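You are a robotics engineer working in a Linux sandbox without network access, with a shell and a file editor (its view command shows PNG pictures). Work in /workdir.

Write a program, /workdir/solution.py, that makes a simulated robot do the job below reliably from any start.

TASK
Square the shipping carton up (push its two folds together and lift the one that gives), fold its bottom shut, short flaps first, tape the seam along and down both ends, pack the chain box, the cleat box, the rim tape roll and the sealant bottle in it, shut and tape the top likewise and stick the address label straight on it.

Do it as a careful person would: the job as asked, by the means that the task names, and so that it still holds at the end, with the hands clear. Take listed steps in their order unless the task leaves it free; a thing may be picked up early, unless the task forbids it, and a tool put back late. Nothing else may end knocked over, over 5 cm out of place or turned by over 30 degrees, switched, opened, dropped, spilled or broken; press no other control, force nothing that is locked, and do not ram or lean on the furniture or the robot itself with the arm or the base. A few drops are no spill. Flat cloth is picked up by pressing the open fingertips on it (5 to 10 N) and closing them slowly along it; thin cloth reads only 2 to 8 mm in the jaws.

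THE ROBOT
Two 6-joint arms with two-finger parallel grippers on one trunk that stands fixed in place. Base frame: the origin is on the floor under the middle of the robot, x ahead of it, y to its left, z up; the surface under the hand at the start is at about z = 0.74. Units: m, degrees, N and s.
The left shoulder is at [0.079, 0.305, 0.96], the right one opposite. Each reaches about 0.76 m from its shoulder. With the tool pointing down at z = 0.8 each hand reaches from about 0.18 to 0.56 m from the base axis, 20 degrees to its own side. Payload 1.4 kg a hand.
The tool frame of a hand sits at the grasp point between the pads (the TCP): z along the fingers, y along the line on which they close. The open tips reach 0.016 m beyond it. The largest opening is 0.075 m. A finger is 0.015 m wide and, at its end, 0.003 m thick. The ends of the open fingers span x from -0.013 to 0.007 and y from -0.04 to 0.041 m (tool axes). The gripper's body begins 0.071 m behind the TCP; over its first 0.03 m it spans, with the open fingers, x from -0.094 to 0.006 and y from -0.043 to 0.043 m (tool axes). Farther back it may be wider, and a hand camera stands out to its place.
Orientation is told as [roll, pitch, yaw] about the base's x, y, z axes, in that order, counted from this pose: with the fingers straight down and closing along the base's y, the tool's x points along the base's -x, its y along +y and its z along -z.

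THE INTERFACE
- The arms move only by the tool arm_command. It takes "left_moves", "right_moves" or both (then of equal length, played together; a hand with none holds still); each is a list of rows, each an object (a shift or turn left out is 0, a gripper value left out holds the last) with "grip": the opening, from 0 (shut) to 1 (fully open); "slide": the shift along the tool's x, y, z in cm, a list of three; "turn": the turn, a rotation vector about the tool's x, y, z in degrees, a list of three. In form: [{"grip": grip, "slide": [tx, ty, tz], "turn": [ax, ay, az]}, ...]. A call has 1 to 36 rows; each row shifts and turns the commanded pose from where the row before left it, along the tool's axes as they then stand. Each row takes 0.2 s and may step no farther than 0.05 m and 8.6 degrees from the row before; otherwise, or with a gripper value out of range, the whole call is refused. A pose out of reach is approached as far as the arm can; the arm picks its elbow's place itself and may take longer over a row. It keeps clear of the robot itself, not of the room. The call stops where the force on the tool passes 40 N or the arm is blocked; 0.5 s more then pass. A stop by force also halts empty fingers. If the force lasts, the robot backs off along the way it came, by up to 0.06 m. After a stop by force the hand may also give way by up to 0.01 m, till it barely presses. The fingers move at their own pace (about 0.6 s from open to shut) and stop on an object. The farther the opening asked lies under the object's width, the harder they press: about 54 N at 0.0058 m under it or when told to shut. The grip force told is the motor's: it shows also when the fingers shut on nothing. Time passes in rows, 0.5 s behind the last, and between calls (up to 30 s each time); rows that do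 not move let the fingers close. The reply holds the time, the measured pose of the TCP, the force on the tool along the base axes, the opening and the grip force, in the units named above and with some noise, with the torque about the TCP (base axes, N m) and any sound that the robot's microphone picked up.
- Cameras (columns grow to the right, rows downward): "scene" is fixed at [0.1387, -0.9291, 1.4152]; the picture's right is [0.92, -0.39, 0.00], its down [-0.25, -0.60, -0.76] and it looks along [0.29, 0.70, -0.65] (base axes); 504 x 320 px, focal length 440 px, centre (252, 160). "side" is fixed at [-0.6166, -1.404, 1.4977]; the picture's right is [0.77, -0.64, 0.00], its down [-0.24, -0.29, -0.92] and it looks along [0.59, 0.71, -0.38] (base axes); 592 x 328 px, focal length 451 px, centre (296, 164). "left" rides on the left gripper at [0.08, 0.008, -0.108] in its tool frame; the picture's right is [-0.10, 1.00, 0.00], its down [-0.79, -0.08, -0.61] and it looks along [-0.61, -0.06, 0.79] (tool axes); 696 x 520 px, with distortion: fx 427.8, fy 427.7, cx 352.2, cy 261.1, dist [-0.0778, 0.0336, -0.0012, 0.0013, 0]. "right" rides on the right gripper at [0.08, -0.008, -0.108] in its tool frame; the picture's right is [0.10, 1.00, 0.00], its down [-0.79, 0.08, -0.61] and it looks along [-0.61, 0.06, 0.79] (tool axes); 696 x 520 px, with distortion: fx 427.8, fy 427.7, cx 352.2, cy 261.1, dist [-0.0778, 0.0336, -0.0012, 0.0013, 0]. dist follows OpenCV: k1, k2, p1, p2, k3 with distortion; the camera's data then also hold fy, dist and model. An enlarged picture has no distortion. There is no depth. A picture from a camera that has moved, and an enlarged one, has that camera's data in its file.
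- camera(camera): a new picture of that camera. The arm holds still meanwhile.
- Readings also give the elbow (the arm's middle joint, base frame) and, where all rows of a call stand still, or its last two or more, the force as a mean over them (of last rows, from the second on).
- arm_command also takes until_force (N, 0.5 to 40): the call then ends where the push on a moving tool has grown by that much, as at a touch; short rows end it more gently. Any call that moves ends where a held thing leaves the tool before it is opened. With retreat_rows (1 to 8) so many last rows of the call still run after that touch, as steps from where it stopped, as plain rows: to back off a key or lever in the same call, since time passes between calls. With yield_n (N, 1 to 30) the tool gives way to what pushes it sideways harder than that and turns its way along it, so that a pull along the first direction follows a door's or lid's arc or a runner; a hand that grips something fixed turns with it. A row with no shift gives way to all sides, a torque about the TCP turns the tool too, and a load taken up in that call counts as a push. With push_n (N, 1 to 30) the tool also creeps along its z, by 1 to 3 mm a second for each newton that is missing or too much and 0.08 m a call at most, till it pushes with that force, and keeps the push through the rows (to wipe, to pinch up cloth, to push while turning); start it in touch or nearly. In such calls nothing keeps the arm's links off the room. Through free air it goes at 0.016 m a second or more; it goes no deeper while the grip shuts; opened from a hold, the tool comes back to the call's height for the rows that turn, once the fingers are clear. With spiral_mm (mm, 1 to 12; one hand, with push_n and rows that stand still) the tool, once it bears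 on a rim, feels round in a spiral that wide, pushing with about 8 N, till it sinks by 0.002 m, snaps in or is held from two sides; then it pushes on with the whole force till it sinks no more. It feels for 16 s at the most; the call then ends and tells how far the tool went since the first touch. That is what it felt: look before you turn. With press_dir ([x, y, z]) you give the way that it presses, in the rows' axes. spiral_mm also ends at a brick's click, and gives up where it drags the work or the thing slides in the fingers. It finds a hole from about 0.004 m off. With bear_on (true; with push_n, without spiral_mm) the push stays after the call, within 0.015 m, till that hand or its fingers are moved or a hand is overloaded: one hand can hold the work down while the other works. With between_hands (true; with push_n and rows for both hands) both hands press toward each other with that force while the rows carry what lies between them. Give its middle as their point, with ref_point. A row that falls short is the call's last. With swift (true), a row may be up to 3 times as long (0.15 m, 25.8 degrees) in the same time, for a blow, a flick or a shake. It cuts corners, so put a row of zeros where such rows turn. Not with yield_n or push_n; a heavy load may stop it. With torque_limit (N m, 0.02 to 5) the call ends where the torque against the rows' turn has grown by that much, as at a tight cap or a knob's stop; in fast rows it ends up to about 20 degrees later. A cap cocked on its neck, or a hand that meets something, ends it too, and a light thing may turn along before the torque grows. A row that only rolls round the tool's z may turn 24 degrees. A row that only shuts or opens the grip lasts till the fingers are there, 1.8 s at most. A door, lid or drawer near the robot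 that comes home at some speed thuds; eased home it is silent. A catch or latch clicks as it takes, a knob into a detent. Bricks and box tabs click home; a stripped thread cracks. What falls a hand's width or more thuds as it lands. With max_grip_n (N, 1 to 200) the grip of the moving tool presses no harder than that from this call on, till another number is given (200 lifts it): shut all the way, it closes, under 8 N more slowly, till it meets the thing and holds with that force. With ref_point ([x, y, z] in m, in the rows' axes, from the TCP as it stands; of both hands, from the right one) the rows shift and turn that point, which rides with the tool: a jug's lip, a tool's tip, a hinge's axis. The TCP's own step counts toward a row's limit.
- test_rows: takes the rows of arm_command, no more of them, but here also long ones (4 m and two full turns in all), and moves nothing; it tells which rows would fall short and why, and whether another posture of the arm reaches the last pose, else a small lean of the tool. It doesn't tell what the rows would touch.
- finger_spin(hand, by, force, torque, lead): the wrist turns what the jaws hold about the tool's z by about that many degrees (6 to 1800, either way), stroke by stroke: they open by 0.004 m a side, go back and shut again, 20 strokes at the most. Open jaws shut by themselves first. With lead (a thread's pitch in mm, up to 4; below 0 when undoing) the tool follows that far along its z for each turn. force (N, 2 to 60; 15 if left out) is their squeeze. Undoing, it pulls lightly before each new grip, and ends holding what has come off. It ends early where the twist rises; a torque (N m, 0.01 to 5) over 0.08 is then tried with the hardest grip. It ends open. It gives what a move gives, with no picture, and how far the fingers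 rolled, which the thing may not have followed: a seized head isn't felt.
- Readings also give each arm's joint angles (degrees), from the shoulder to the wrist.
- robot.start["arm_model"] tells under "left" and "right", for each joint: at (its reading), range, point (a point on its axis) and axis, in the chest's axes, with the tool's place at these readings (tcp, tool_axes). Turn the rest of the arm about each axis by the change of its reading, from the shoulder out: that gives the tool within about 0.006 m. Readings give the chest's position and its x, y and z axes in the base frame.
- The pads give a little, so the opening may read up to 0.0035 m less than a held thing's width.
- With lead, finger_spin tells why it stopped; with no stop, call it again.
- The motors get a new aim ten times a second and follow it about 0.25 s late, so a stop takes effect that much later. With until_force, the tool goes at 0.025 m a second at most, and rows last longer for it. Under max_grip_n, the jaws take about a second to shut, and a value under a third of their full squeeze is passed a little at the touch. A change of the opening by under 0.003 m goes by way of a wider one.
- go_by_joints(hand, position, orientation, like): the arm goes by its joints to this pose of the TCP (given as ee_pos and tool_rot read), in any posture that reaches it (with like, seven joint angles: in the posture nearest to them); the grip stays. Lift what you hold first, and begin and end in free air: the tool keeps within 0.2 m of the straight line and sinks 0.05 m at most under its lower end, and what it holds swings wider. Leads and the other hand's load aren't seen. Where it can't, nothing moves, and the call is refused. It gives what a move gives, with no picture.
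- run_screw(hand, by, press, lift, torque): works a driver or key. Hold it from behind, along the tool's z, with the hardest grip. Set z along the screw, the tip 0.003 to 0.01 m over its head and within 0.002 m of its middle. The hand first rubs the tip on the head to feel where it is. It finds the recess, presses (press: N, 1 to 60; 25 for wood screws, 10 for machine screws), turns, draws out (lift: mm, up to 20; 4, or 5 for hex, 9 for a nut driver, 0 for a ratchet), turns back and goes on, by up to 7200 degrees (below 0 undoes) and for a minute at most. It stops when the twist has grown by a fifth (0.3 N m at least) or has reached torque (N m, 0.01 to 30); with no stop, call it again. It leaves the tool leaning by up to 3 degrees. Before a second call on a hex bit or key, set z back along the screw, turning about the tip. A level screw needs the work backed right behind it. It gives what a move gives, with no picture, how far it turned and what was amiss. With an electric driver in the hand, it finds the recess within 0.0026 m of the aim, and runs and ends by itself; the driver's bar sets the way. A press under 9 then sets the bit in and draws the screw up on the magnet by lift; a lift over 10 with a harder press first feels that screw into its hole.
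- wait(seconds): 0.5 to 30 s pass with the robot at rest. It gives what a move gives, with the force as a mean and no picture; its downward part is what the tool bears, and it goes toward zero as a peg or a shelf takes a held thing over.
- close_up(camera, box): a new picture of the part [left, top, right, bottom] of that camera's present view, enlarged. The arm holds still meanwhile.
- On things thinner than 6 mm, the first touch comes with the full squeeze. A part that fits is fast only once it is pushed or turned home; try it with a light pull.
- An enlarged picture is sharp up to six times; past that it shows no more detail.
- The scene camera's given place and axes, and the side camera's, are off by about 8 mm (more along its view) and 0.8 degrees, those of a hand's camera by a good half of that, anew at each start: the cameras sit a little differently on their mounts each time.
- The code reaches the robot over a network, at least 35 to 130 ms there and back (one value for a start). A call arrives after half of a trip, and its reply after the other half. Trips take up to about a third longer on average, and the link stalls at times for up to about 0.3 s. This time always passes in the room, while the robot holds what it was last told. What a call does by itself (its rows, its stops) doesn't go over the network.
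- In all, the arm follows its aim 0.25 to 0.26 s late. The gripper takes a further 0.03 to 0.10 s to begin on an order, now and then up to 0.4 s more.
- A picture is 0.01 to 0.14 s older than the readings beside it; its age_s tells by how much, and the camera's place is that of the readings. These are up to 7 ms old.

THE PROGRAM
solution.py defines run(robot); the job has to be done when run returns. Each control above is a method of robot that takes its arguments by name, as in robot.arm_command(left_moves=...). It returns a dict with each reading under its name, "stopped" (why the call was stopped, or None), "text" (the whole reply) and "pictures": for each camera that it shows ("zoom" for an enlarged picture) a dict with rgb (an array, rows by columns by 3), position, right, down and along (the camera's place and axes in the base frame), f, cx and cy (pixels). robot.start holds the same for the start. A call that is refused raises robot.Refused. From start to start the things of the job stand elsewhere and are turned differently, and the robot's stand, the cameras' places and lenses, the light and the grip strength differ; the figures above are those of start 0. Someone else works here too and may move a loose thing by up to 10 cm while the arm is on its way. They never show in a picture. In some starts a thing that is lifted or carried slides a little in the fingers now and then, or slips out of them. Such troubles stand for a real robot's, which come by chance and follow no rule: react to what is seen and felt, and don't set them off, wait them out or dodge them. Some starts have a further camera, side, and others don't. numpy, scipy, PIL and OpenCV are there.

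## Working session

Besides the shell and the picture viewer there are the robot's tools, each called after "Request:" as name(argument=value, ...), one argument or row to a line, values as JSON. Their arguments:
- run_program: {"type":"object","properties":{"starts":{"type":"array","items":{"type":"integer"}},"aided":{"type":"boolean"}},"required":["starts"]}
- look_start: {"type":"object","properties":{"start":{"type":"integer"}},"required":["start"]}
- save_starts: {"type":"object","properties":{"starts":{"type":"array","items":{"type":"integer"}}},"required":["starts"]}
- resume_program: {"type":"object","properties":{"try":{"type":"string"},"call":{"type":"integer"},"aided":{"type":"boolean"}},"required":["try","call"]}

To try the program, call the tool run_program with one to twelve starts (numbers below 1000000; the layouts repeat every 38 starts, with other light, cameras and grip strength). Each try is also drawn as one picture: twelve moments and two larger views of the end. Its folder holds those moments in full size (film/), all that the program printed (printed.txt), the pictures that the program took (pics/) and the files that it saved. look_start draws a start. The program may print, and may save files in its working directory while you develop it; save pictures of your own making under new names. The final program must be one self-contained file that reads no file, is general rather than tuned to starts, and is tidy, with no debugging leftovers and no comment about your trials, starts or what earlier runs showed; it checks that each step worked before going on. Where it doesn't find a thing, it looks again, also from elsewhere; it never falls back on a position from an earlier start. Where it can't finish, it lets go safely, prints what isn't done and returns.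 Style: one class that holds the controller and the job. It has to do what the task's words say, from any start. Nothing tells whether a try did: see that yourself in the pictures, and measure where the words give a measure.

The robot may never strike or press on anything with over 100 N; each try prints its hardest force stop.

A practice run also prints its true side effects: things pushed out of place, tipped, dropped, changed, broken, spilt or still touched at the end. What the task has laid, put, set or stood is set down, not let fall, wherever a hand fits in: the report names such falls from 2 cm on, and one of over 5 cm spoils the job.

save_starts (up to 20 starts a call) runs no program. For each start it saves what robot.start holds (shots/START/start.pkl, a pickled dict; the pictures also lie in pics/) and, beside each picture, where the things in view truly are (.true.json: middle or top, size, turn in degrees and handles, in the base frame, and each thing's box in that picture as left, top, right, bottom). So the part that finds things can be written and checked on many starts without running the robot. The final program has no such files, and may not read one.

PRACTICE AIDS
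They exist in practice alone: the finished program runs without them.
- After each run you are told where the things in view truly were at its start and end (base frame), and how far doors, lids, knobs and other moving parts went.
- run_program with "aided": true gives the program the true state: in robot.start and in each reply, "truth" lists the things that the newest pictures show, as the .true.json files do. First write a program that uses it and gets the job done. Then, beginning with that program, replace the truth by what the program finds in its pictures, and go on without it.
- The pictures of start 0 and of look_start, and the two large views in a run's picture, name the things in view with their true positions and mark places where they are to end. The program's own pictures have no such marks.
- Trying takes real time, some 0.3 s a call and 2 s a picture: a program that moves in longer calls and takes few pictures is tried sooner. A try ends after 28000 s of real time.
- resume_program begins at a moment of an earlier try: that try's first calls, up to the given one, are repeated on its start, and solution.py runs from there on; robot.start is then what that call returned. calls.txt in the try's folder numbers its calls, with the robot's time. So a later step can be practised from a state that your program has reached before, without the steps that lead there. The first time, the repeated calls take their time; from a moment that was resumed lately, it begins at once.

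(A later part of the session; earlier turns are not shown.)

Request:
run_program(
  starts=[200,201,202,203,204,205,206,207,208,209,210,211],
)

```text
start 200: the program ran to its end; ended at 2142 s after 950 calls; force stops 0; side effects: none; picture: runs/081_start200/film.png
truly, at the start (base frame, m): shipping carton middle [0.465, -0.165, 0.742], turned -90.0 degrees; chain box middle [0.32, 0.016, 0.754], turned -93.0 degrees; shipping carton inside top [0.418, -0.165, 0.818], turned -90.0 degrees; cleat box middle [0.499, -0.002, 0.753], turned -91.0 degrees; rim tape roll middle [0.281, 0.138, 0.753], turned 92.0 degrees; sealant bottle middle [0.377, 0.242, 0.777], turned 80.0 degrees; address label middle [0.54, 0.11, 0.815], turned -90.0 degrees; shipping carton left bottom flap middle [0.378, -0.135, 0.748], turned to 0.0 degrees (shut 90.0, open 0.0); shipping carton front bottom flap middle [0.374, -0.165, 0.742], turned to 0.0 degrees (shut 90.0, open 0.0); pad pin middle [0.415, 0.349, 0.766], turned 14.0 degrees; shipping carton left wall middle [0.465, -0.135, 0.748], turned to 2.0 degrees (shut 90.0, open 0.0); shipping carton back bottom flap middle [0.374, -0.315, 0.751], turned to 0.0 degrees (shut 90.0, open 0.0); transport wedge middle [0.485, 0.344, 0.779], turned -90.0 degrees; pin board middle [0.45, 0.345, 0.754], turned -90.0 degrees; shipping carton right bottom flap middle [0.378, -0.345, 0.744], turned to -0.0 degrees (shut 90.0, open 0.0); shipping carton back wall middle [0.465, -0.315, 0.751], turned to 178.0 degrees (shut 90.0, open 0.0)
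truly, at the end (base frame, m): shipping carton middle [0.462, -0.099, 0.795], turned -45.0 degrees; chain box middle [0.451, -0.175, 0.761], turned -42.0 degrees; shipping carton inside top [0.408, -0.152, 0.748], turned -45.0 degrees; cleat box middle [0.376, -0.105, 0.76], turned 120.0 degrees; rim tape roll middle [0.422, -0.151, 0.788], turned -86.0 degrees; sealant bottle middle [0.379, -0.199, 0.78], turned -20.0 degrees; address label middle [0.438, -0.126, 0.85], turned -135.0 degrees
truly, parts that move: shipping carton left bottom flap turns from 90 (shut) to 0 (open) degrees: 0 at the start, 0 to 154.1 on the way, 89.7 at the end; shipping carton front bottom flap turns from 90 (shut) to 0 (open) degrees: 0 at the start, -5.6 to 90.4 on the way, 90 at the end; shipping carton left wall turns from 90 (shut) to 0 (open) degrees: 2 at the start, 2 to 113.3 on the way, 87.4 at the end; shipping carton back bottom flap turns from 90 (shut) to 0 (open) degrees: 0 at the start, -22.4 to 90.5 on the way, 90 at the end; shipping carton right bottom flap turns from 90 (shut) to 0 (open) degrees: -0 at the start, -0.1 to 153.7 on the way, 89.7 at the end; shipping carton back wall turns from 90 (shut) to 0 (open) degrees: 178 at the start, 47.5 to 178 on the way, 92.6 at the end; shipping carton left top flap turns from 90 (shut) to 0 (open) degrees: 0 at the start, 0 to 154.9 on the way, 93.5 at the end; shipping carton right wall turns from 90 (shut) to 0 (open) degrees: 2 at the start, 2 to 132.5 on the way, 87.4 at the end
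Trying to square the carton up: the arms stopped: stopped in row 17 (right hand): the held thing left the tool; the commanded pose is now the measured one
Trying to pack the chain box: the chain box is not in the jaws as it should be
Trying to pack the sealant bottle: the arms stopped: stopped in row 5 (right hand): the held thing left the tool; the commanded pose is now the measured one
The carton is packed, taped and labelled.

start 201: the program ran to its end; ended at 1826 s after 858 calls; force stops 0; side effects: none; picture: runs/081_start201/film.png
truly, at the start (base frame, m): shipping carton middle [0.401, -0.127, 0.742], turned -95.0 degrees; chain box middle [0.295, 0.11, 0.754], turned 170.0 degrees; shipping carton inside top [0.354, -0.122, 0.818], turned -95.0 degrees; cleat box middle [0.328, 0.208, 0.753], turned -10.0 degrees; rim tape roll middle [0.46, 0.035, 0.753], turned 179.0 degrees; sealant bottle middle [0.24, 0.034, 0.777], turned -155.0 degrees; address label middle [0.506, 0.151, 0.815], turned -89.0 degrees; shipping carton left bottom flap middle [0.317, -0.089, 0.748], turned to 0.0 degrees (shut 90.0, open 0.0); shipping carton front bottom flap middle [0.31, -0.118, 0.742], turned to 0.0 degrees (shut 90.0, open 0.0); shipping carton left wall middle [0.404, -0.097, 0.748], turned to 2.0 degrees (shut 90.0, open 0.0); shipping carton back bottom flap middle [0.296, -0.267, 0.751], turned to 0.0 degrees (shut 90.0, open 0.0); shipping carton back wall middle [0.387, -0.276, 0.751], turned to 178.0 degrees (shut 90.0, open 0.0); shipping carton right bottom flap middle [0.297, -0.298, 0.744], turned to -0.0 degrees (shut 90.0, open 0.0); shipping carton left top flap middle [0.491, -0.105, 0.748], turned to 0.0 degrees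 (shut 90.0, open 0.0); shipping carton front top flap middle [0.492, -0.135, 0.742], turned to 0.0 degrees (shut 90.0, open 0.0); pad pin middle [0.365, 0.349, 0.766], turned 14.0 degrees
truly, at the end (base frame, m): shipping carton middle [0.457, -0.103, 0.795], turned -45.0 degrees; chain box middle [0.443, -0.181, 0.761], turned 138.0 degrees; shipping carton inside top [0.402, -0.157, 0.748], turned -45.0 degrees; cleat box middle [0.375, -0.109, 0.76], turned 119.0 degrees; rim tape roll middle [0.417, -0.159, 0.788], turned 90.0 degrees; sealant bottle middle [0.381, -0.197, 0.78], turned 75.0 degrees; address label middle [0.43, -0.134, 0.85], turned -136.0 degrees; red tape gun middle [0.41, -0.573, 0.769], turned 10.0 degrees
truly, parts that move: shipping carton left bottom flap turns from 90 (shut) to 0 (open) degrees: 0 at the start, 0 to 151.5 on the way, 89.7 at the end; shipping carton front bottom flap turns from 90 (shut) to 0 (open) degrees: 0 at the start, -3.4 to 90.4 on the way, 90 at the end; shipping carton left wall turns from 90 (shut) to 0 (open) degrees: 2 at the start, 2 to 135 on the way, 87.4 at the end; shipping carton back bottom flap turns from 90 (shut) to 0 (open) degrees: 0 at the start, -21.5 to 90.4 on the way, 90 at the end; shipping carton back wall turns from 90 (shut) to 0 (open) degrees: 178 at the start, 45 to 178 on the way, 92.6 at the end; shipping carton right bottom flap turns from 90 (shut) to 0 (open) degrees: -0 at the start, -0 to 152.9 on the way, 89.7 at the end; shipping carton left top flap turns from 90 (shut) to 0 (open) degrees: 0 at the start, 0 to 155.9 on the way, 94.2 at the end; shipping carton front top flap turns from 90 (shut) to 0 (open) degrees: 0 at the start, -21.7 to 90.4 on the way, 90.4 at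 the end
The carton is packed, taped and labelled.

start 202: the program ran to its end; ended at 1792 s after 792 calls; force stops 0; side effects: none; picture: runs/081_start202/film.png
truly, at the start (base frame, m): shipping carton middle [0.417, -0.301, 0.742], turned -84.0 degrees; chain box middle [0.334, 0.182, 0.754], turned 92.0 degrees; shipping carton inside top [0.37, -0.306, 0.818], turned -84.0 degrees; cleat box middle [0.397, -0.022, 0.753], turned 18.0 degrees; rim tape roll middle [0.539, -0.018, 0.753], turned 39.0 degrees; sealant bottle middle [0.406, -0.135, 0.777], turned -2.0 degrees; address label middle [0.478, 0.15, 0.815], turned -118.0 degrees; shipping carton left bottom flap middle [0.326, -0.281, 0.748], turned to 0.0 degrees (shut 90.0, open 0.0); shipping carton front bottom flap middle [0.326, -0.311, 0.742], turned to 0.0 degrees (shut 90.0, open 0.0); pad pin middle [0.415, 0.298, 0.766], turned 14.0 degrees; shipping carton left wall middle [0.413, -0.271, 0.748], turned to 2.0 degrees (shut 90.0, open 0.0); transport wedge middle [0.485, 0.294, 0.779], turned -90.0 degrees; pin board middle [0.45, 0.295, 0.754], turned -90.0 degrees; shipping carton back bottom flap middle [0.342, -0.46, 0.751], turned to 0.0 degrees (shut 90.0, open 0.0); shipping carton left top flap middle [0.5, -0.262, 0.748], turned to 0.0 degrees (shut 90.0, open 0.0); shipping carton front top flap middle [0.507, -0.291, 0.742], turned to 0.0 degrees (shut 90.0, open 0.0)
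truly, at the end (base frame, m): shipping carton middle [0.354, -0.238, 0.869], turned -37.0 degrees; chain box middle [0.334, 0.182, 0.754], turned 92.0 degrees; shipping carton inside top [0.4, -0.176, 0.916], turned -37.0 degrees; cleat box middle [0.281, 0.044, 0.753], turned 30.0 degrees; rim tape roll middle [0.309, 0.3, 0.753], turned -21.0 degrees; sealant bottle middle [0.484, 0.044, 0.777], turned 13.0 degrees; address label middle [0.478, 0.15, 0.815], turned -118.0 degrees
truly, parts that move: shipping carton left bottom flap turns from 90 (shut) to 0 (open) degrees: 0 at the start, 0 to 152 on the way, 91.8 at the end; shipping carton front bottom flap turns from 90 (shut) to 0 (open) degrees: 0 at the start, -0.6 to 90.4 on the way, 90.4 at the end; shipping carton left wall turns from 90 (shut) to 0 (open) degrees: 2 at the start, 2 to 135 on the way, 87.6 at the end; shipping carton back bottom flap turns from 90 (shut) to 0 (open) degrees: 0 at the start, -22.4 to 90.4 on the way, 90.2 at the end; shipping carton left top flap turns from 90 (shut) to 0 (open) degrees: 0 at the start, 0 to 0 on the way, 0 at the end; shipping carton front top flap turns from 90 (shut) to 0 (open) degrees: 0 at the start, 0 to 3.1 on the way, 1.9 at the end; shipping carton back wall turns from 90 (shut) to 0 (open) degrees: 178 at the start, 45 to 178 on the way, 92.4 at the end; shipping carton right bottom flap turns from 90 (shut) to 0 (open) degrees: -0 at the start, -0 to 154.1 on the way, 92.7 at the end
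Trying to tape the bottom: the arms stopped: stopped in row 4 (left hand): the arm was blocked (hand on something outside); the commanded pose is now the measured one
Trying to tape the bottom: the arms stopped: stopped in row 4 (left hand): the arm was blocked (hand on something outside); the commanded pose is now the measured one
Trying to tape the bottom: the arms stopped: stopped in row 22 (left hand): the arm was blocked (hand on something outside); the commanded pose is now the measured one
Trying to tape the bottom: the arms stopped: stopped in row 9 (left hand): the arm was blocked (hand on something outside); the commanded pose is now the measured one
Trying to tape the bottom: the arms stopped: stopped in row 5 (left hand): the arm was blocked (hand on something outside); the commanded pose is now the measured one
Trying to tape the bottom: the arms stopped: stopped in row 18 (left hand): the arm was blocked (hand on something outside); the commanded pose is now the measured one
Not done: tape the bottom, turn the carton over, pack the chain box, pack the cleat box, pack the rim tape roll, pack the sealant bottle, fold the short top flaps, fold the long top flaps, tape the top, stick the label on

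start 203: the program ran to its end; ended at 1949 s after 885 calls; force stops 1, the hardest at 40 N; side effects: none; picture: runs/081_start203/film.png
truly, at the start (base frame, m): shipping carton middle [0.474, -0.215, 0.742], turned -115.0 degrees; chain box middle [0.369, 0.237, 0.754], turned -171.0 degrees; shipping carton inside top [0.431, -0.195, 0.818], turned -115.0 degrees; cleat box middle [0.368, 0.129, 0.753], turned -12.0 degrees; rim tape roll middle [0.582, 0.047, 0.753], turned -43.0 degrees; sealant bottle middle [0.343, -0.016, 0.777], turned -173.0 degrees; address label middle [0.492, 0.196, 0.815], turned -104.0 degrees; shipping carton front bottom flap middle [0.391, -0.177, 0.742], turned to 0.0 degrees (shut 90.0, open 0.0); shipping carton left bottom flap middle [0.407, -0.151, 0.748], turned to 0.0 degrees (shut 90.0, open 0.0); shipping carton back bottom flap middle [0.328, -0.313, 0.751], turned to 0.0 degrees (shut 90.0, open 0.0); pad pin middle [0.415, 0.348, 0.766], turned 14.0 degrees; shipping carton right bottom flap middle [0.319, -0.342, 0.744], turned to -0.0 degrees (shut 90.0, open 0.0); shipping carton left wall middle [0.486, -0.187, 0.748], turned to 2.0 degrees (shut 90.0, open 0.0); shipping carton back wall middle [0.411, -0.351, 0.751], turned to 178.0 degrees (shut 90.0, open 0.0); transport wedge middle [0.485, 0.344, 0.779], turned -90.0 degrees; pin board middle [0.45, 0.345, 0.754], turned -90.0 degrees
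truly, at the end (base frame, m): shipping carton middle [0.466, -0.1, 0.795], turned -46.0 degrees; chain box middle [0.443, -0.179, 0.761], turned 138.0 degrees; shipping carton inside top [0.411, -0.154, 0.748], turned -46.0 degrees; cleat box middle [0.379, -0.103, 0.76], turned -61.0 degrees; rim tape roll middle [0.424, -0.152, 0.788], turned -28.0 degrees; sealant bottle middle [0.385, -0.193, 0.78], turned 118.0 degrees; address label middle [0.441, -0.141, 0.85], turned -139.0 degrees
truly, parts that move: shipping carton front bottom flap turns from 90 (shut) to 0 (open) degrees: 0 at the start, -2.1 to 90.4 on the way, 90 at the end; shipping carton left bottom flap turns from 90 (shut) to 0 (open) degrees: 0 at the start, 0 to 154.6 on the way, 89.7 at the end; shipping carton back bottom flap turns from 90 (shut) to 0 (open) degrees: 0 at the start, -21.7 to 90.4 on the way, 90 at the end; shipping carton right bottom flap turns from 90 (shut) to 0 (open) degrees: -0 at the start, -0 to 153.7 on the way, 89.7 at the end; shipping carton left wall turns from 90 (shut) to 0 (open) degrees: 2 at the start, 2 to 135 on the way, 87.4 at the end; shipping carton back wall turns from 90 (shut) to 0 (open) degrees: 178 at the start, 45 to 178 on the way, 92.6 at the end; shipping carton right wall turns from 90 (shut) to 0 (open) degrees: 2 at the start, 2 to 135 on the way, 87.4 at the end; shipping carton left top flap turns from 90 (shut) to 0 (open) degrees: 0 at the start, 0 to 155 on the way, 93.5 at the end
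Trying to pack the chain box: the arms stopped: stopped in row 5 (left hand): the held thing left the tool; the commanded pose is now the measured one
Trying to stick the label on: the arms stopped: stopped in row 1 (left hand): the force on the tool passed its limit at 40 N (the readings are from after the stop); the commanded pose is now the measured one
The carton is packed, taped and labelled.

start 204: the program ran to its end; ended at 2034 s after 939 calls; force stops 0; side effects: none; picture: runs/081_start204/film.png
truly, at the start (base frame, m): shipping carton middle [0.422, -0.195, 0.742], turned -70.0 degrees; chain box middle [0.448, 0.051, 0.754], turned -98.0 degrees; shipping carton inside top [0.378, -0.212, 0.818], turned -70.0 degrees; cleat box middle [0.359, 0.183, 0.753], turned -81.0 degrees; rim tape roll middle [0.598, -0.069, 0.753], turned -75.0 degrees; sealant bottle middle [0.352, -0.029, 0.777], turned 166.0 degrees; address label middle [0.595, 0.156, 0.815], turned -88.0 degrees; shipping carton left bottom flap middle [0.33, -0.198, 0.748], turned to 0.0 degrees (shut 90.0, open 0.0); shipping carton front bottom flap middle [0.337, -0.227, 0.742], turned to 0.0 degrees (shut 90.0, open 0.0); shipping carton left wall middle [0.412, -0.167, 0.748], turned to 2.0 degrees (shut 90.0, open 0.0); shipping carton back bottom flap middle [0.389, -0.368, 0.751], turned to 0.0 degrees (shut 90.0, open 0.0); pad pin middle [0.465, 0.348, 0.766], turned 14.0 degrees; shipping carton right bottom flap middle [0.403, -0.395, 0.744], turned to -0.0 degrees (shut 90.0, open 0.0); shipping carton back wall middle [0.475, -0.336, 0.751], turned to 178.0 degrees (shut 90.0, open 0.0); shipping carton left top flap middle [0.494, -0.137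, 0.748], turned to 0.0 degrees (shut 90.0, open 0.0); shipping carton front top flap middle [0.508, -0.163, 0.742], turned to 0.0 degrees (shut 90.0, open 0.0)
truly, at the end (base frame, m): shipping carton middle [0.457, -0.104, 0.795], turned -45.0 degrees; chain box middle [0.446, -0.179, 0.761], turned 138.0 degrees; shipping carton inside top [0.402, -0.158, 0.748], turned -45.0 degrees; cleat box middle [0.377, -0.106, 0.76], turned -61.0 degrees; rim tape roll middle [0.417, -0.155, 0.788], turned 14.0 degrees; sealant bottle middle [0.38, -0.199, 0.78], turned 84.0 degrees; address label middle [0.435, -0.133, 0.85], turned -135.0 degrees
truly, parts that move: shipping carton left bottom flap turns from 90 (shut) to 0 (open) degrees: 0 at the start, 0 to 154.9 on the way, 89.7 at the end; shipping carton front bottom flap turns from 90 (shut) to 0 (open) degrees: 0 at the start, 0 to 90.4 on the way, 90 at the end; shipping carton left wall turns from 90 (shut) to 0 (open) degrees: 2 at the start, 2 to 135 on the way, 87.4 at the end; shipping carton back bottom flap turns from 90 (shut) to 0 (open) degrees: 0 at the start, -32.9 to 90.4 on the way, 90 at the end; shipping carton right bottom flap turns from 90 (shut) to 0 (open) degrees: -0 at the start, -0 to 153.2 on the way, 89.7 at the end; shipping carton back wall turns from 90 (shut) to 0 (open) degrees: 178 at the start, 45 to 178 on the way, 92.6 at the end; shipping carton left top flap turns from 90 (shut) to 0 (open) degrees: 0 at the start, 0 to 154.5 on the way, 93.3 at the end; shipping carton front top flap turns from 90 (shut) to 0 (open) degrees: 0 at the start, -23.2 to 90.4 on the way, 90.4 at the end
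Trying to pack the cleat box: the arms stopped: stopped in row 9 (right hand): the held thing left the tool; the commanded pose is now the measured one
The carton is packed, taped and labelled.

start 205: the program ran to its end; ended at 2051 s after 945 calls; force stops 0; side effects: none; picture: runs/081_start205/film.png
truly, at the start (base frame, m): shipping carton middle [0.473, -0.178, 0.742], turned -61.0 degrees; chain box middle [0.462, 0.095, 0.754], turned 161.0 degrees; shipping carton inside top [0.432, -0.201, 0.818], turned -61.0 degrees; cleat box middle [0.535, 0.202, 0.753], turned 124.0 degrees; rim tape roll middle [0.592, 0.025, 0.753], turned -159.0 degrees; sealant bottle middle [0.426, 0.014, 0.777], turned -99.0 degrees; address label middle [0.69, 0.113, 0.815], turned -87.0 degrees; shipping carton left bottom flap middle [0.382, -0.194, 0.748], turned to 0.0 degrees (shut 90.0, open 0.0); shipping carton front bottom flap middle [0.394, -0.223, 0.742], turned to 0.0 degrees (shut 90.0, open 0.0); shipping carton left wall middle [0.459, -0.152, 0.748], turned to 2.0 degrees (shut 90.0, open 0.0); shipping carton left top flap middle [0.535, -0.109, 0.748], turned to 0.0 degrees (shut 90.0, open 0.0); pad pin middle [0.515, 0.349, 0.766], turned 14.0 degrees; shipping carton front top flap middle [0.553, -0.133, 0.742], turned to 0.0 degrees (shut 90.0, open 0.0); shipping carton back bottom flap middle [0.467, -0.353, 0.751], turned to 0.0 degrees (shut 90.0, open 0.0); shipping carton back wall middle [0.547, -0.309, 0.751], turned to 178.0 degrees (shut 90.0, open 0.0); shipping carton right bottom flap middle [0.485, -0.378, 0.744], turned to -0.0 degrees (shut 90.0, open 0.0)
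truly, at the end (base frame, m): shipping carton middle [0.462, -0.099, 0.795], turned -47.0 degrees; chain box middle [0.453, -0.175, 0.761], turned 136.0 degrees; shipping carton inside top [0.406, -0.152, 0.748], turned -47.0 degrees; cleat box middle [0.38, -0.101, 0.76], turned 119.0 degrees; rim tape roll middle [0.42, -0.146, 0.788], turned -83.0 degrees; sealant bottle middle [0.379, -0.195, 0.78], turned -47.0 degrees; address label middle [0.439, -0.13, 0.85], turned -136.0 degrees
truly, parts that move: shipping carton left bottom flap turns from 90 (shut) to 0 (open) degrees: 0 at the start, 0 to 154.9 on the way, 89.7 at the end; shipping carton front bottom flap turns from 90 (shut) to 0 (open) degrees: 0 at the start, -3.4 to 90.4 on the way, 90 at the end; shipping carton left wall turns from 90 (shut) to 0 (open) degrees: 2 at the start, 2 to 135 on the way, 87.5 at the end; shipping carton left top flap turns from 90 (shut) to 0 (open) degrees: 0 at the start, 0 to 154.9 on the way, 93.6 at the end; shipping carton front top flap turns from 90 (shut) to 0 (open) degrees: 0 at the start, -23 to 90.4 on the way, 90.4 at the end; shipping carton back bottom flap turns from 90 (shut) to 0 (open) degrees: 0 at the start, -15.5 to 90.4 on the way, 90 at the end; shipping carton back wall turns from 90 (shut) to 0 (open) degrees: 178 at the start, 45 to 178 on the way, 92.5 at the end; shipping carton right bottom flap turns from 90 (shut) to 0 (open) degrees: -0 at the start, -0 to 153.5 on the way, 89.7 at the end
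The carton is packed, taped and labelled.

start 206: the program ran to its end; ended at 2082 s after 990 calls; force stops 0; side effects: none; picture: runs/081_start206/film.png
truly, at the start (base frame, m): shipping carton middle [0.483, -0.189, 0.742], turned -74.0 degrees; chain box middle [0.405, 0.199, 0.754], turned 168.0 degrees; shipping carton inside top [0.438, -0.202, 0.818], turned -74.0 degrees; cleat box middle [0.417, -0.002, 0.753], turned 84.0 degrees; rim tape roll middle [0.339, -0.06, 0.753], turned 107.0 degrees; sealant bottle middle [0.502, -0.018, 0.777], turned -53.0 degrees; address label middle [0.639, 0.088, 0.815], turned -62.0 degrees; shipping carton left bottom flap middle [0.391, -0.184, 0.748], turned to 0.0 degrees (shut 90.0, open 0.0); shipping carton front bottom flap middle [0.395, -0.214, 0.742], turned to 0.0 degrees (shut 90.0, open 0.0); shipping carton left wall middle [0.475, -0.16, 0.748], turned to 2.0 degrees (shut 90.0, open 0.0); shipping carton back bottom flap middle [0.436, -0.358, 0.751], turned to 0.0 degrees (shut 90.0, open 0.0); shipping carton left top flap middle [0.559, -0.137, 0.748], turned to 0.0 degrees (shut 90.0, open 0.0); pad pin middle [0.465, 0.349, 0.766], turned 14.0 degrees; shipping carton right bottom flap middle [0.447, -0.386, 0.744], turned to -0.0 degrees (shut 90.0, open 0.0); shipping carton front top flap middle [0.571, -0.165, 0.742], turned to 0.0 degrees (shut 90.0, open 0.0); shipping carton back wall middle [0.524, -0.334, 0.751], turned to 178.0 degrees (shut 90.0, open 0.0)
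truly, at the end (base frame, m): shipping carton middle [0.455, -0.101, 0.795], turned -47.0 degrees; chain box middle [0.446, -0.171, 0.761], turned -43.0 degrees; shipping carton inside top [0.4, -0.154, 0.748], turned -47.0 degrees; cleat box middle [0.374, -0.105, 0.76], turned 118.0 degrees; rim tape roll middle [0.419, -0.15, 0.788], turned 32.0 degrees; sealant bottle middle [0.377, -0.193, 0.78], turned -171.0 degrees; address label middle [0.43, -0.132, 0.85], turned -136.0 degrees
truly, parts that move: shipping carton left bottom flap turns from 90 (shut) to 0 (open) degrees: 0 at the start, 0 to 154.8 on the way, 89.7 at the end; shipping carton front bottom flap turns from 90 (shut) to 0 (open) degrees: 0 at the start, -1.3 to 90.4 on the way, 90 at the end; shipping carton left wall turns from 90 (shut) to 0 (open) degrees: 2 at the start, 2 to 135 on the way, 87.4 at the end; shipping carton back bottom flap turns from 90 (shut) to 0 (open) degrees: 0 at the start, -22.9 to 90.4 on the way, 90 at the end; shipping carton left top flap turns from 90 (shut) to 0 (open) degrees: 0 at the start, 0 to 155.1 on the way, 93.7 at the end; shipping carton right bottom flap turns from 90 (shut) to 0 (open) degrees: -0 at the start, -0 to 153.3 on the way, 89.7 at the end; shipping carton front top flap turns from 90 (shut) to 0 (open) degrees: 0 at the start, -20.9 to 90.4 on the way, 90.4 at the end; shipping carton back wall turns from 90 (shut) to 0 (open) degrees: 178 at the start, 45 to 178 on the way, 92.6 at the end
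Trying to pack the sealant bottle: the arms stopped: stopped in row 1 (right hand): the held thing left the tool; the commanded pose is now the measured one
Trying to pack the sealant bottle: the arms stopped: stopped in row 1 (right hand): the held thing left the tool; the commanded pose is now the measured one
The carton is packed, taped and labelled.

start 207: the program ran to its end; ended at 2043 s after 958 calls; force stops 0; side effects: none; picture: runs/081_start207/film.png
truly, at the start (base frame, m): shipping carton middle [0.499, -0.32, 0.742], turned -103.0 degrees; chain box middle [0.367, 0.07, 0.754], turned -138.0 degrees; shipping carton inside top [0.454, -0.309, 0.818], turned -103.0 degrees; cleat box middle [0.433, -0.158, 0.753], turned 171.0 degrees; rim tape roll middle [0.491, 0.095, 0.753], turned 119.0 degrees; sealant bottle middle [0.569, -0.105, 0.777], turned -32.0 degrees; address label middle [0.597, 0.064, 0.815], turned -74.0 degrees; shipping carton left bottom flap middle [0.421, -0.271, 0.748], turned to 0.0 degrees (shut 90.0, open 0.0); shipping carton front bottom flap middle [0.411, -0.299, 0.742], turned to 0.0 degrees (shut 90.0, open 0.0); shipping carton left wall middle [0.506, -0.291, 0.748], turned to 2.0 degrees (shut 90.0, open 0.0); shipping carton back bottom flap middle [0.376, -0.445, 0.751], turned to 0.0 degrees (shut 90.0, open 0.0); shipping carton right bottom flap middle [0.373, -0.475, 0.744], turned to -0.0 degrees (shut 90.0, open 0.0); shipping carton back wall middle [0.465, -0.466, 0.751], turned to 178.0 degrees (shut 90.0, open 0.0); pad board middle [0.5, 0.515, 0.752], turned -90.0 degrees; transport wedge middle [0.535, 0.244, 0.779], turned -90.0 degrees; shipping carton left top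 flap middle [0.591, -0.311, 0.748], turned to 0.0 degrees (shut 90.0, open 0.0)
truly, at the end (base frame, m): shipping carton middle [0.466, -0.1, 0.795], turned -46.0 degrees; shipping carton inside top [0.41, -0.153, 0.748], turned -46.0 degrees; cleat box middle [0.385, -0.104, 0.76], turned 120.0 degrees; rim tape roll middle [0.425, -0.154, 0.788], turned 147.0 degrees; sealant bottle middle [0.387, -0.196, 0.78], turned -68.0 degrees; address label middle [0.438, -0.126, 0.85], turned -136.0 degrees
truly, parts that move: shipping carton left bottom flap turns from 90 (shut) to 0 (open) degrees: 0 at the start, 0 to 153.8 on the way, 89.7 at the end; shipping carton front bottom flap turns from 90 (shut) to 0 (open) degrees: 0 at the start, -1.3 to 90.4 on the way, 90 at the end; shipping carton left wall turns from 90 (shut) to 0 (open) degrees: 2 at the start, 2 to 135 on the way, 87.4 at the end; shipping carton back bottom flap turns from 90 (shut) to 0 (open) degrees: 0 at the start, -25.4 to 90.4 on the way, 90 at the end; shipping carton right bottom flap turns from 90 (shut) to 0 (open) degrees: -0 at the start, -0 to 152.7 on the way, 89.7 at the end; shipping carton back wall turns from 90 (shut) to 0 (open) degrees: 178 at the start, 45 to 178 on the way, 92.6 at the end; shipping carton left top flap turns from 90 (shut) to 0 (open) degrees: 0 at the start, 0 to 154 on the way, 93.1 at the end; shipping carton front top flap turns from 90 (shut) to 0 (open) degrees: 0 at the start, -22.8 to 90.4 on the way, 90.4 at the end
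Trying to make room: the cleat box is not where it was
Trying to tape the top: the arms stopped: the jaws are empty
The carton is packed, taped and labelled.

start 208: the program ran to its end; ended at 1895 s after 897 calls; force stops 0; side effects: none; picture: runs/081_start208/film.png
truly, at the start (base frame, m): shipping carton middle [0.514, -0.25, 0.742], turned -113.0 degrees; chain box middle [0.389, 0.118, 0.754], turned 9.0 degrees; shipping carton inside top [0.471, -0.232, 0.818], turned -113.0 degrees; cleat box middle [0.509, 0.073, 0.753], turned 49.0 degrees; rim tape roll middle [0.553, -0.048, 0.753], turned -70.0 degrees; sealant bottle middle [0.343, -0.044, 0.777], turned -87.0 degrees; address label middle [0.648, 0.07, 0.815], turned -96.0 degrees; pad pin middle [0.465, 0.298, 0.766], turned 14.0 degrees; shipping carton front bottom flap middle [0.43, -0.214, 0.742], turned to 0.0 degrees (shut 90.0, open 0.0); shipping carton left bottom flap middle [0.445, -0.188, 0.748], turned to 0.0 degrees (shut 90.0, open 0.0); transport wedge middle [0.535, 0.294, 0.779], turned -90.0 degrees; pin board middle [0.5, 0.295, 0.754], turned -90.0 degrees; shipping carton back bottom flap middle [0.37, -0.352, 0.751], turned to 0.0 degrees (shut 90.0, open 0.0); pad board middle [0.5, 0.565, 0.752], turned -90.0 degrees; shipping carton right bottom flap middle [0.362, -0.381, 0.744], turned to -0.0 degrees (shut 90.0, open 0.0); shipping carton left wall middle [0.526, -0.223, 0.748], turned to 2.0 degrees (shut 90.0, open 0.0)
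truly, at the end (base frame, m): shipping carton middle [0.47, -0.11, 0.795], turned -46.0 degrees; chain box middle [0.455, -0.186, 0.761], turned -42.0 degrees; shipping carton inside top [0.415, -0.164, 0.748], turned -46.0 degrees; cleat box middle [0.386, -0.115, 0.76], turned 119.0 degrees; rim tape roll middle [0.43, -0.163, 0.788], turned -68.0 degrees; sealant bottle middle [0.388, -0.207, 0.78], turned -171.0 degrees; address label middle [0.445, -0.14, 0.85], turned -135.0 degrees
truly, parts that move: shipping carton front bottom flap turns from 90 (shut) to 0 (open) degrees: 0 at the start, -1.3 to 90.4 on the way, 90 at the end; shipping carton left bottom flap turns from 90 (shut) to 0 (open) degrees: 0 at the start, 0 to 153.3 on the way, 89.7 at the end; shipping carton back bottom flap turns from 90 (shut) to 0 (open) degrees: 0 at the start, -22.4 to 90.4 on the way, 90 at the end; shipping carton right bottom flap turns from 90 (shut) to 0 (open) degrees: -0 at the start, -0 to 153.4 on the way, 89.7 at the end; shipping carton left wall turns from 90 (shut) to 0 (open) degrees: 2 at the start, 2 to 135 on the way, 87.5 at the end; shipping carton back wall turns from 90 (shut) to 0 (open) degrees: 178 at the start, 45 to 178 on the way, 92.5 at the end; shipping carton right wall turns from 90 (shut) to 0 (open) degrees: 2 at the start, 2 to 135 on the way, 87.5 at the end; shipping carton left top flap turns from 90 (shut) to 0 (open) degrees: 0 at the start, 0 to 154.4 on the way, 93.2 at the end
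Trying to pack the chain box: the chain box is not where it was
The carton is packed, taped and labelled.

start 209: the program ran to its end; ended at 1943 s after 906 calls; force stops 0; side effects: none; picture: runs/081_start209/film.png
truly, at the start (base frame, m): shipping carton middle [0.499, -0.289, 0.742], turned -107.0 degrees; chain box middle [0.523, 0.035, 0.754], turned 71.0 degrees; shipping carton inside top [0.454, -0.275, 0.818], turned -107.0 degrees; cleat box middle [0.376, 0.085, 0.753], turned 51.0 degrees; rim tape roll middle [0.374, -0.067, 0.753], turned 24.0 degrees; sealant bottle middle [0.499, -0.065, 0.777], turned 111.0 degrees; address label middle [0.658, 0.0, 0.815], turned -94.0 degrees; shipping carton left bottom flap middle [0.424, -0.235, 0.748], turned to 0.0 degrees (shut 90.0, open 0.0); shipping carton front bottom flap middle [0.411, -0.263, 0.742], turned to 0.0 degrees (shut 90.0, open 0.0); shipping carton back bottom flap middle [0.369, -0.406, 0.751], turned to 0.0 degrees (shut 90.0, open 0.0); shipping carton left wall middle [0.507, -0.26, 0.748], turned to 2.0 degrees (shut 90.0, open 0.0); shipping carton right bottom flap middle [0.364, -0.436, 0.744], turned to -0.0 degrees (shut 90.0, open 0.0); shipping carton back wall middle [0.456, -0.432, 0.751], turned to 178.0 degrees (shut 90.0, open 0.0); shipping carton right wall middle [0.447, -0.462, 0.744], turned to 2.0 degrees (shut 90.0, open 0.0); pad board middle [0.5, 0.515, 0.752], turned -90.0 degrees; shipping carton left top flap middle [0.591, -0.285, 0.748], turned to 0.0 degrees (shut 90.0, open 0.0)
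truly, at the end (base frame, m): shipping carton middle [0.462, -0.101, 0.795], turned -45.0 degrees; chain box middle [0.452, -0.178, 0.761], turned 137.0 degrees; shipping carton inside top [0.407, -0.155, 0.748], turned -45.0 degrees; cleat box middle [0.378, -0.104, 0.76], turned -60.0 degrees; rim tape roll middle [0.423, -0.154, 0.788], turned 70.0 degrees; sealant bottle middle [0.381, -0.2, 0.78], turned -108.0 degrees; address label middle [0.438, -0.134, 0.85], turned -136.0 degrees
truly, parts that move: shipping carton left bottom flap turns from 90 (shut) to 0 (open) degrees: 0 at the start, 0 to 154 on the way, 89.7 at the end; shipping carton front bottom flap turns from 90 (shut) to 0 (open) degrees: 0 at the start, -3.2 to 90.4 on the way, 90 at the end; shipping carton back bottom flap turns from 90 (shut) to 0 (open) degrees: 0 at the start, -22.1 to 90.4 on the way, 90 at the end; shipping carton left wall turns from 90 (shut) to 0 (open) degrees: 2 at the start, 2 to 135 on the way, 87.5 at the end; shipping carton right bottom flap turns from 90 (shut) to 0 (open) degrees: -0 at the start, -0 to 153.1 on the way, 89.7 at the end; shipping carton back wall turns from 90 (shut) to 0 (open) degrees: 178 at the start, 45 to 178 on the way, 92.5 at the end; shipping carton right wall turns from 90 (shut) to 0 (open) degrees: 2 at the start, 2 to 135 on the way, 87.5 at the end; shipping carton left top flap turns from 90 (shut) to 0 (open) degrees: 0 at the start, 0 to 154.2 on the way, 93.2 at the end
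The carton is packed, taped and labelled.

start 210: the program ran to its end; ended at 1984 s after 909 calls; force stops 0; side effects: none; picture: runs/081_start210/film.png
truly, at the start (base frame, m): shipping carton middle [0.517, -0.172, 0.742], turned -105.0 degrees; chain box middle [0.434, 0.197, 0.754], turned 102.0 degrees; shipping carton inside top [0.471, -0.16, 0.818], turned -105.0 degrees; cleat box middle [0.416, 0.085, 0.753], turned 11.0 degrees; rim tape roll middle [0.524, 0.046, 0.753], turned 168.0 degrees; sealant bottle middle [0.404, 0.007, 0.777], turned -91.0 degrees; address label middle [0.628, 0.12, 0.815], turned -66.0 degrees; shipping carton left bottom flap middle [0.44, -0.12, 0.748], turned to 0.0 degrees (shut 90.0, open 0.0); shipping carton front bottom flap middle [0.429, -0.149, 0.742], turned to 0.0 degrees (shut 90.0, open 0.0); shipping carton back bottom flap middle [0.391, -0.294, 0.751], turned to 0.0 degrees (shut 90.0, open 0.0); shipping carton right bottom flap middle [0.387, -0.324, 0.744], turned to -0.0 degrees (shut 90.0, open 0.0); shipping carton left wall middle [0.525, -0.142, 0.748], turned to 2.0 degrees (shut 90.0, open 0.0); pad pin middle [0.515, 0.349, 0.766], turned 14.0 degrees; shipping carton back wall middle [0.479, -0.317, 0.751], turned to 178.0 degrees (shut 90.0, open 0.0); shipping carton right wall middle [0.472, -0.346, 0.744], turned to 2.0 degrees (shut 90.0, open 0.0); pin board middle [0.55, 0.345, 0.754], turned -90.0 degrees
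truly, at the end (base frame, m): shipping carton middle [0.455, -0.112, 0.795], turned -47.0 degrees; chain box middle [0.442, -0.191, 0.761], turned -44.0 degrees; shipping carton inside top [0.399, -0.165, 0.748], turned -47.0 degrees; cleat box middle [0.373, -0.112, 0.76], turned 119.0 degrees; rim tape roll middle [0.415, -0.165, 0.788], turned 125.0 degrees; sealant bottle middle [0.372, -0.209, 0.78], turned -40.0 degrees; address label middle [0.426, -0.14, 0.85], turned -137.0 degrees
truly, parts that move: shipping carton left bottom flap turns from 90 (shut) to 0 (open) degrees: 0 at the start, 0 to 153.6 on the way, 89.7 at the end; shipping carton front bottom flap turns from 90 (shut) to 0 (open) degrees: 0 at the start, -4.1 to 90.4 on the way, 90 at the end; shipping carton back bottom flap turns from 90 (shut) to 0 (open) degrees: 0 at the start, -23.2 to 90.5 on the way, 90 at the end; shipping carton right bottom flap turns from 90 (shut) to 0 (open) degrees: -0 at the start, -0 to 153.1 on the way, 89.7 at the end; shipping carton left wall turns from 90 (shut) to 0 (open) degrees: 2 at the start, 2 to 135 on the way, 87.5 at the end; shipping carton back wall turns from 90 (shut) to 0 (open) degrees: 178 at the start, 45 to 178 on the way, 92.5 at the end; shipping carton right wall turns from 90 (shut) to 0 (open) degrees: 2 at the start, 2 to 135 on the way, 87.5 at the end; shipping carton left top flap turns from 90 (shut) to 0 (open) degrees: 0 at the start, 0 to 154.5 on the way, 93.3 at the end
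Trying to pack the cleat box: the cleat box is not where it was
The carton is packed, taped and labelled.

start 211: the program ran to its end; ended at 1899 s after 872 calls; force stops 0; side effects: none; picture: runs/081_start211/film.png
truly, at the start (base frame, m): shipping carton middle [0.44, -0.218, 0.742], turned -89.0 degrees; chain box middle [0.341, 0.147, 0.754], turned -88.0 degrees; shipping carton inside top [0.392, -0.219, 0.818], turned -89.0 degrees; cleat box middle [0.515, 0.175, 0.753], turned -90.0 degrees; rim tape roll middle [0.509, -0.014, 0.753], turned -170.0 degrees; sealant bottle middle [0.45, 0.174, 0.777], turned 164.0 degrees; address label middle [0.59, 0.06, 0.815], turned -90.0 degrees; shipping carton front bottom flap middle [0.348, -0.219, 0.742], turned to 0.0 degrees (shut 90.0, open 0.0); shipping carton left bottom flap middle [0.352, -0.189, 0.748], turned to 0.0 degrees (shut 90.0, open 0.0); shipping carton back bottom flap middle [0.35, -0.369, 0.751], turned to 0.0 degrees (shut 90.0, open 0.0); shipping carton left wall middle [0.439, -0.188, 0.748], turned to 2.0 degrees (shut 90.0, open 0.0); shipping carton back wall middle [0.441, -0.368, 0.751], turned to 178.0 degrees (shut 90.0, open 0.0); shipping carton right bottom flap middle [0.354, -0.399, 0.744], turned to -0.0 degrees (shut 90.0, open 0.0); shipping carton right wall middle [0.441, -0.399, 0.744], turned to 2.0 degrees (shut 90.0, open 0.0); shipping carton left top flap middle [0.527, -0.187, 0.748], turned to 0.0 degrees (shut 90.0, open 0.0); shipping carton front top flap middle [0.531, -0.218, 0.742], turned to 0.0 degrees (shut 90.0, open 0.0)
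truly, at the end (base frame, m): shipping carton middle [0.455, -0.098, 0.795], turned -46.0 degrees; chain box middle [0.444, -0.176, 0.761], turned 136.0 degrees; shipping carton inside top [0.4, -0.151, 0.748], turned -46.0 degrees; cleat box middle [0.373, -0.103, 0.76], turned -59.0 degrees; rim tape roll middle [0.416, -0.151, 0.788], turned 41.0 degrees; sealant bottle middle [0.376, -0.195, 0.78], turned 69.0 degrees; address label middle [0.426, -0.13, 0.85], turned -136.0 degrees
truly, parts that move: shipping carton front bottom flap turns from 90 (shut) to 0 (open) degrees: 0 at the start, 0 to 90.4 on the way, 90 at the end; shipping carton left bottom flap turns from 90 (shut) to 0 (open) degrees: 0 at the start, 0 to 155 on the way, 89.7 at the end; shipping carton back bottom flap turns from 90 (shut) to 0 (open) degrees: 0 at the start, -29 to 90.4 on the way, 90 at the end; shipping carton left wall turns from 90 (shut) to 0 (open) degrees: 2 at the start, 2 to 135 on the way, 87.5 at the end; shipping carton back wall turns from 90 (shut) to 0 (open) degrees: 178 at the start, 45 to 178 on the way, 92.5 at the end; shipping carton right bottom flap turns from 90 (shut) to 0 (open) degrees: -0 at the start, -0 to 153.6 on the way, 89.7 at the end; shipping carton right wall turns from 90 (shut) to 0 (open) degrees: 2 at the start, 2 to 135 on the way, 87.5 at the end; shipping carton left top flap turns from 90 (shut) to 0 (open) degrees: 0 at the start, 0 to 154 on the way, 93 at the end
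The carton is packed, taped and labelled.
```

```bash
cd /workdir; ls runs/081_start202 | head -20; ls runs/081_start202/pics | wc -l; ls runs/081_start202/film; head -3 runs/081_start202/calls.txt | cut -c1-200; grep -n "stop" runs/081_start202/calls.txt | cut -c1-220 | head -20
```

```text
calls.txt
film
film.png
pics
printed.txt
solution.py
330
00_0s.png
01_47s.png
02_108s.png
03_195s.png
04_285s.png
05_412s.png
06_644s.png
07_891s.png
08_1098s.png
09_1283s.png
10_1583s.png
11_1792s.png
1 6.6 s arm_command
2 11.5 s arm_command
3 11.5 s camera
```

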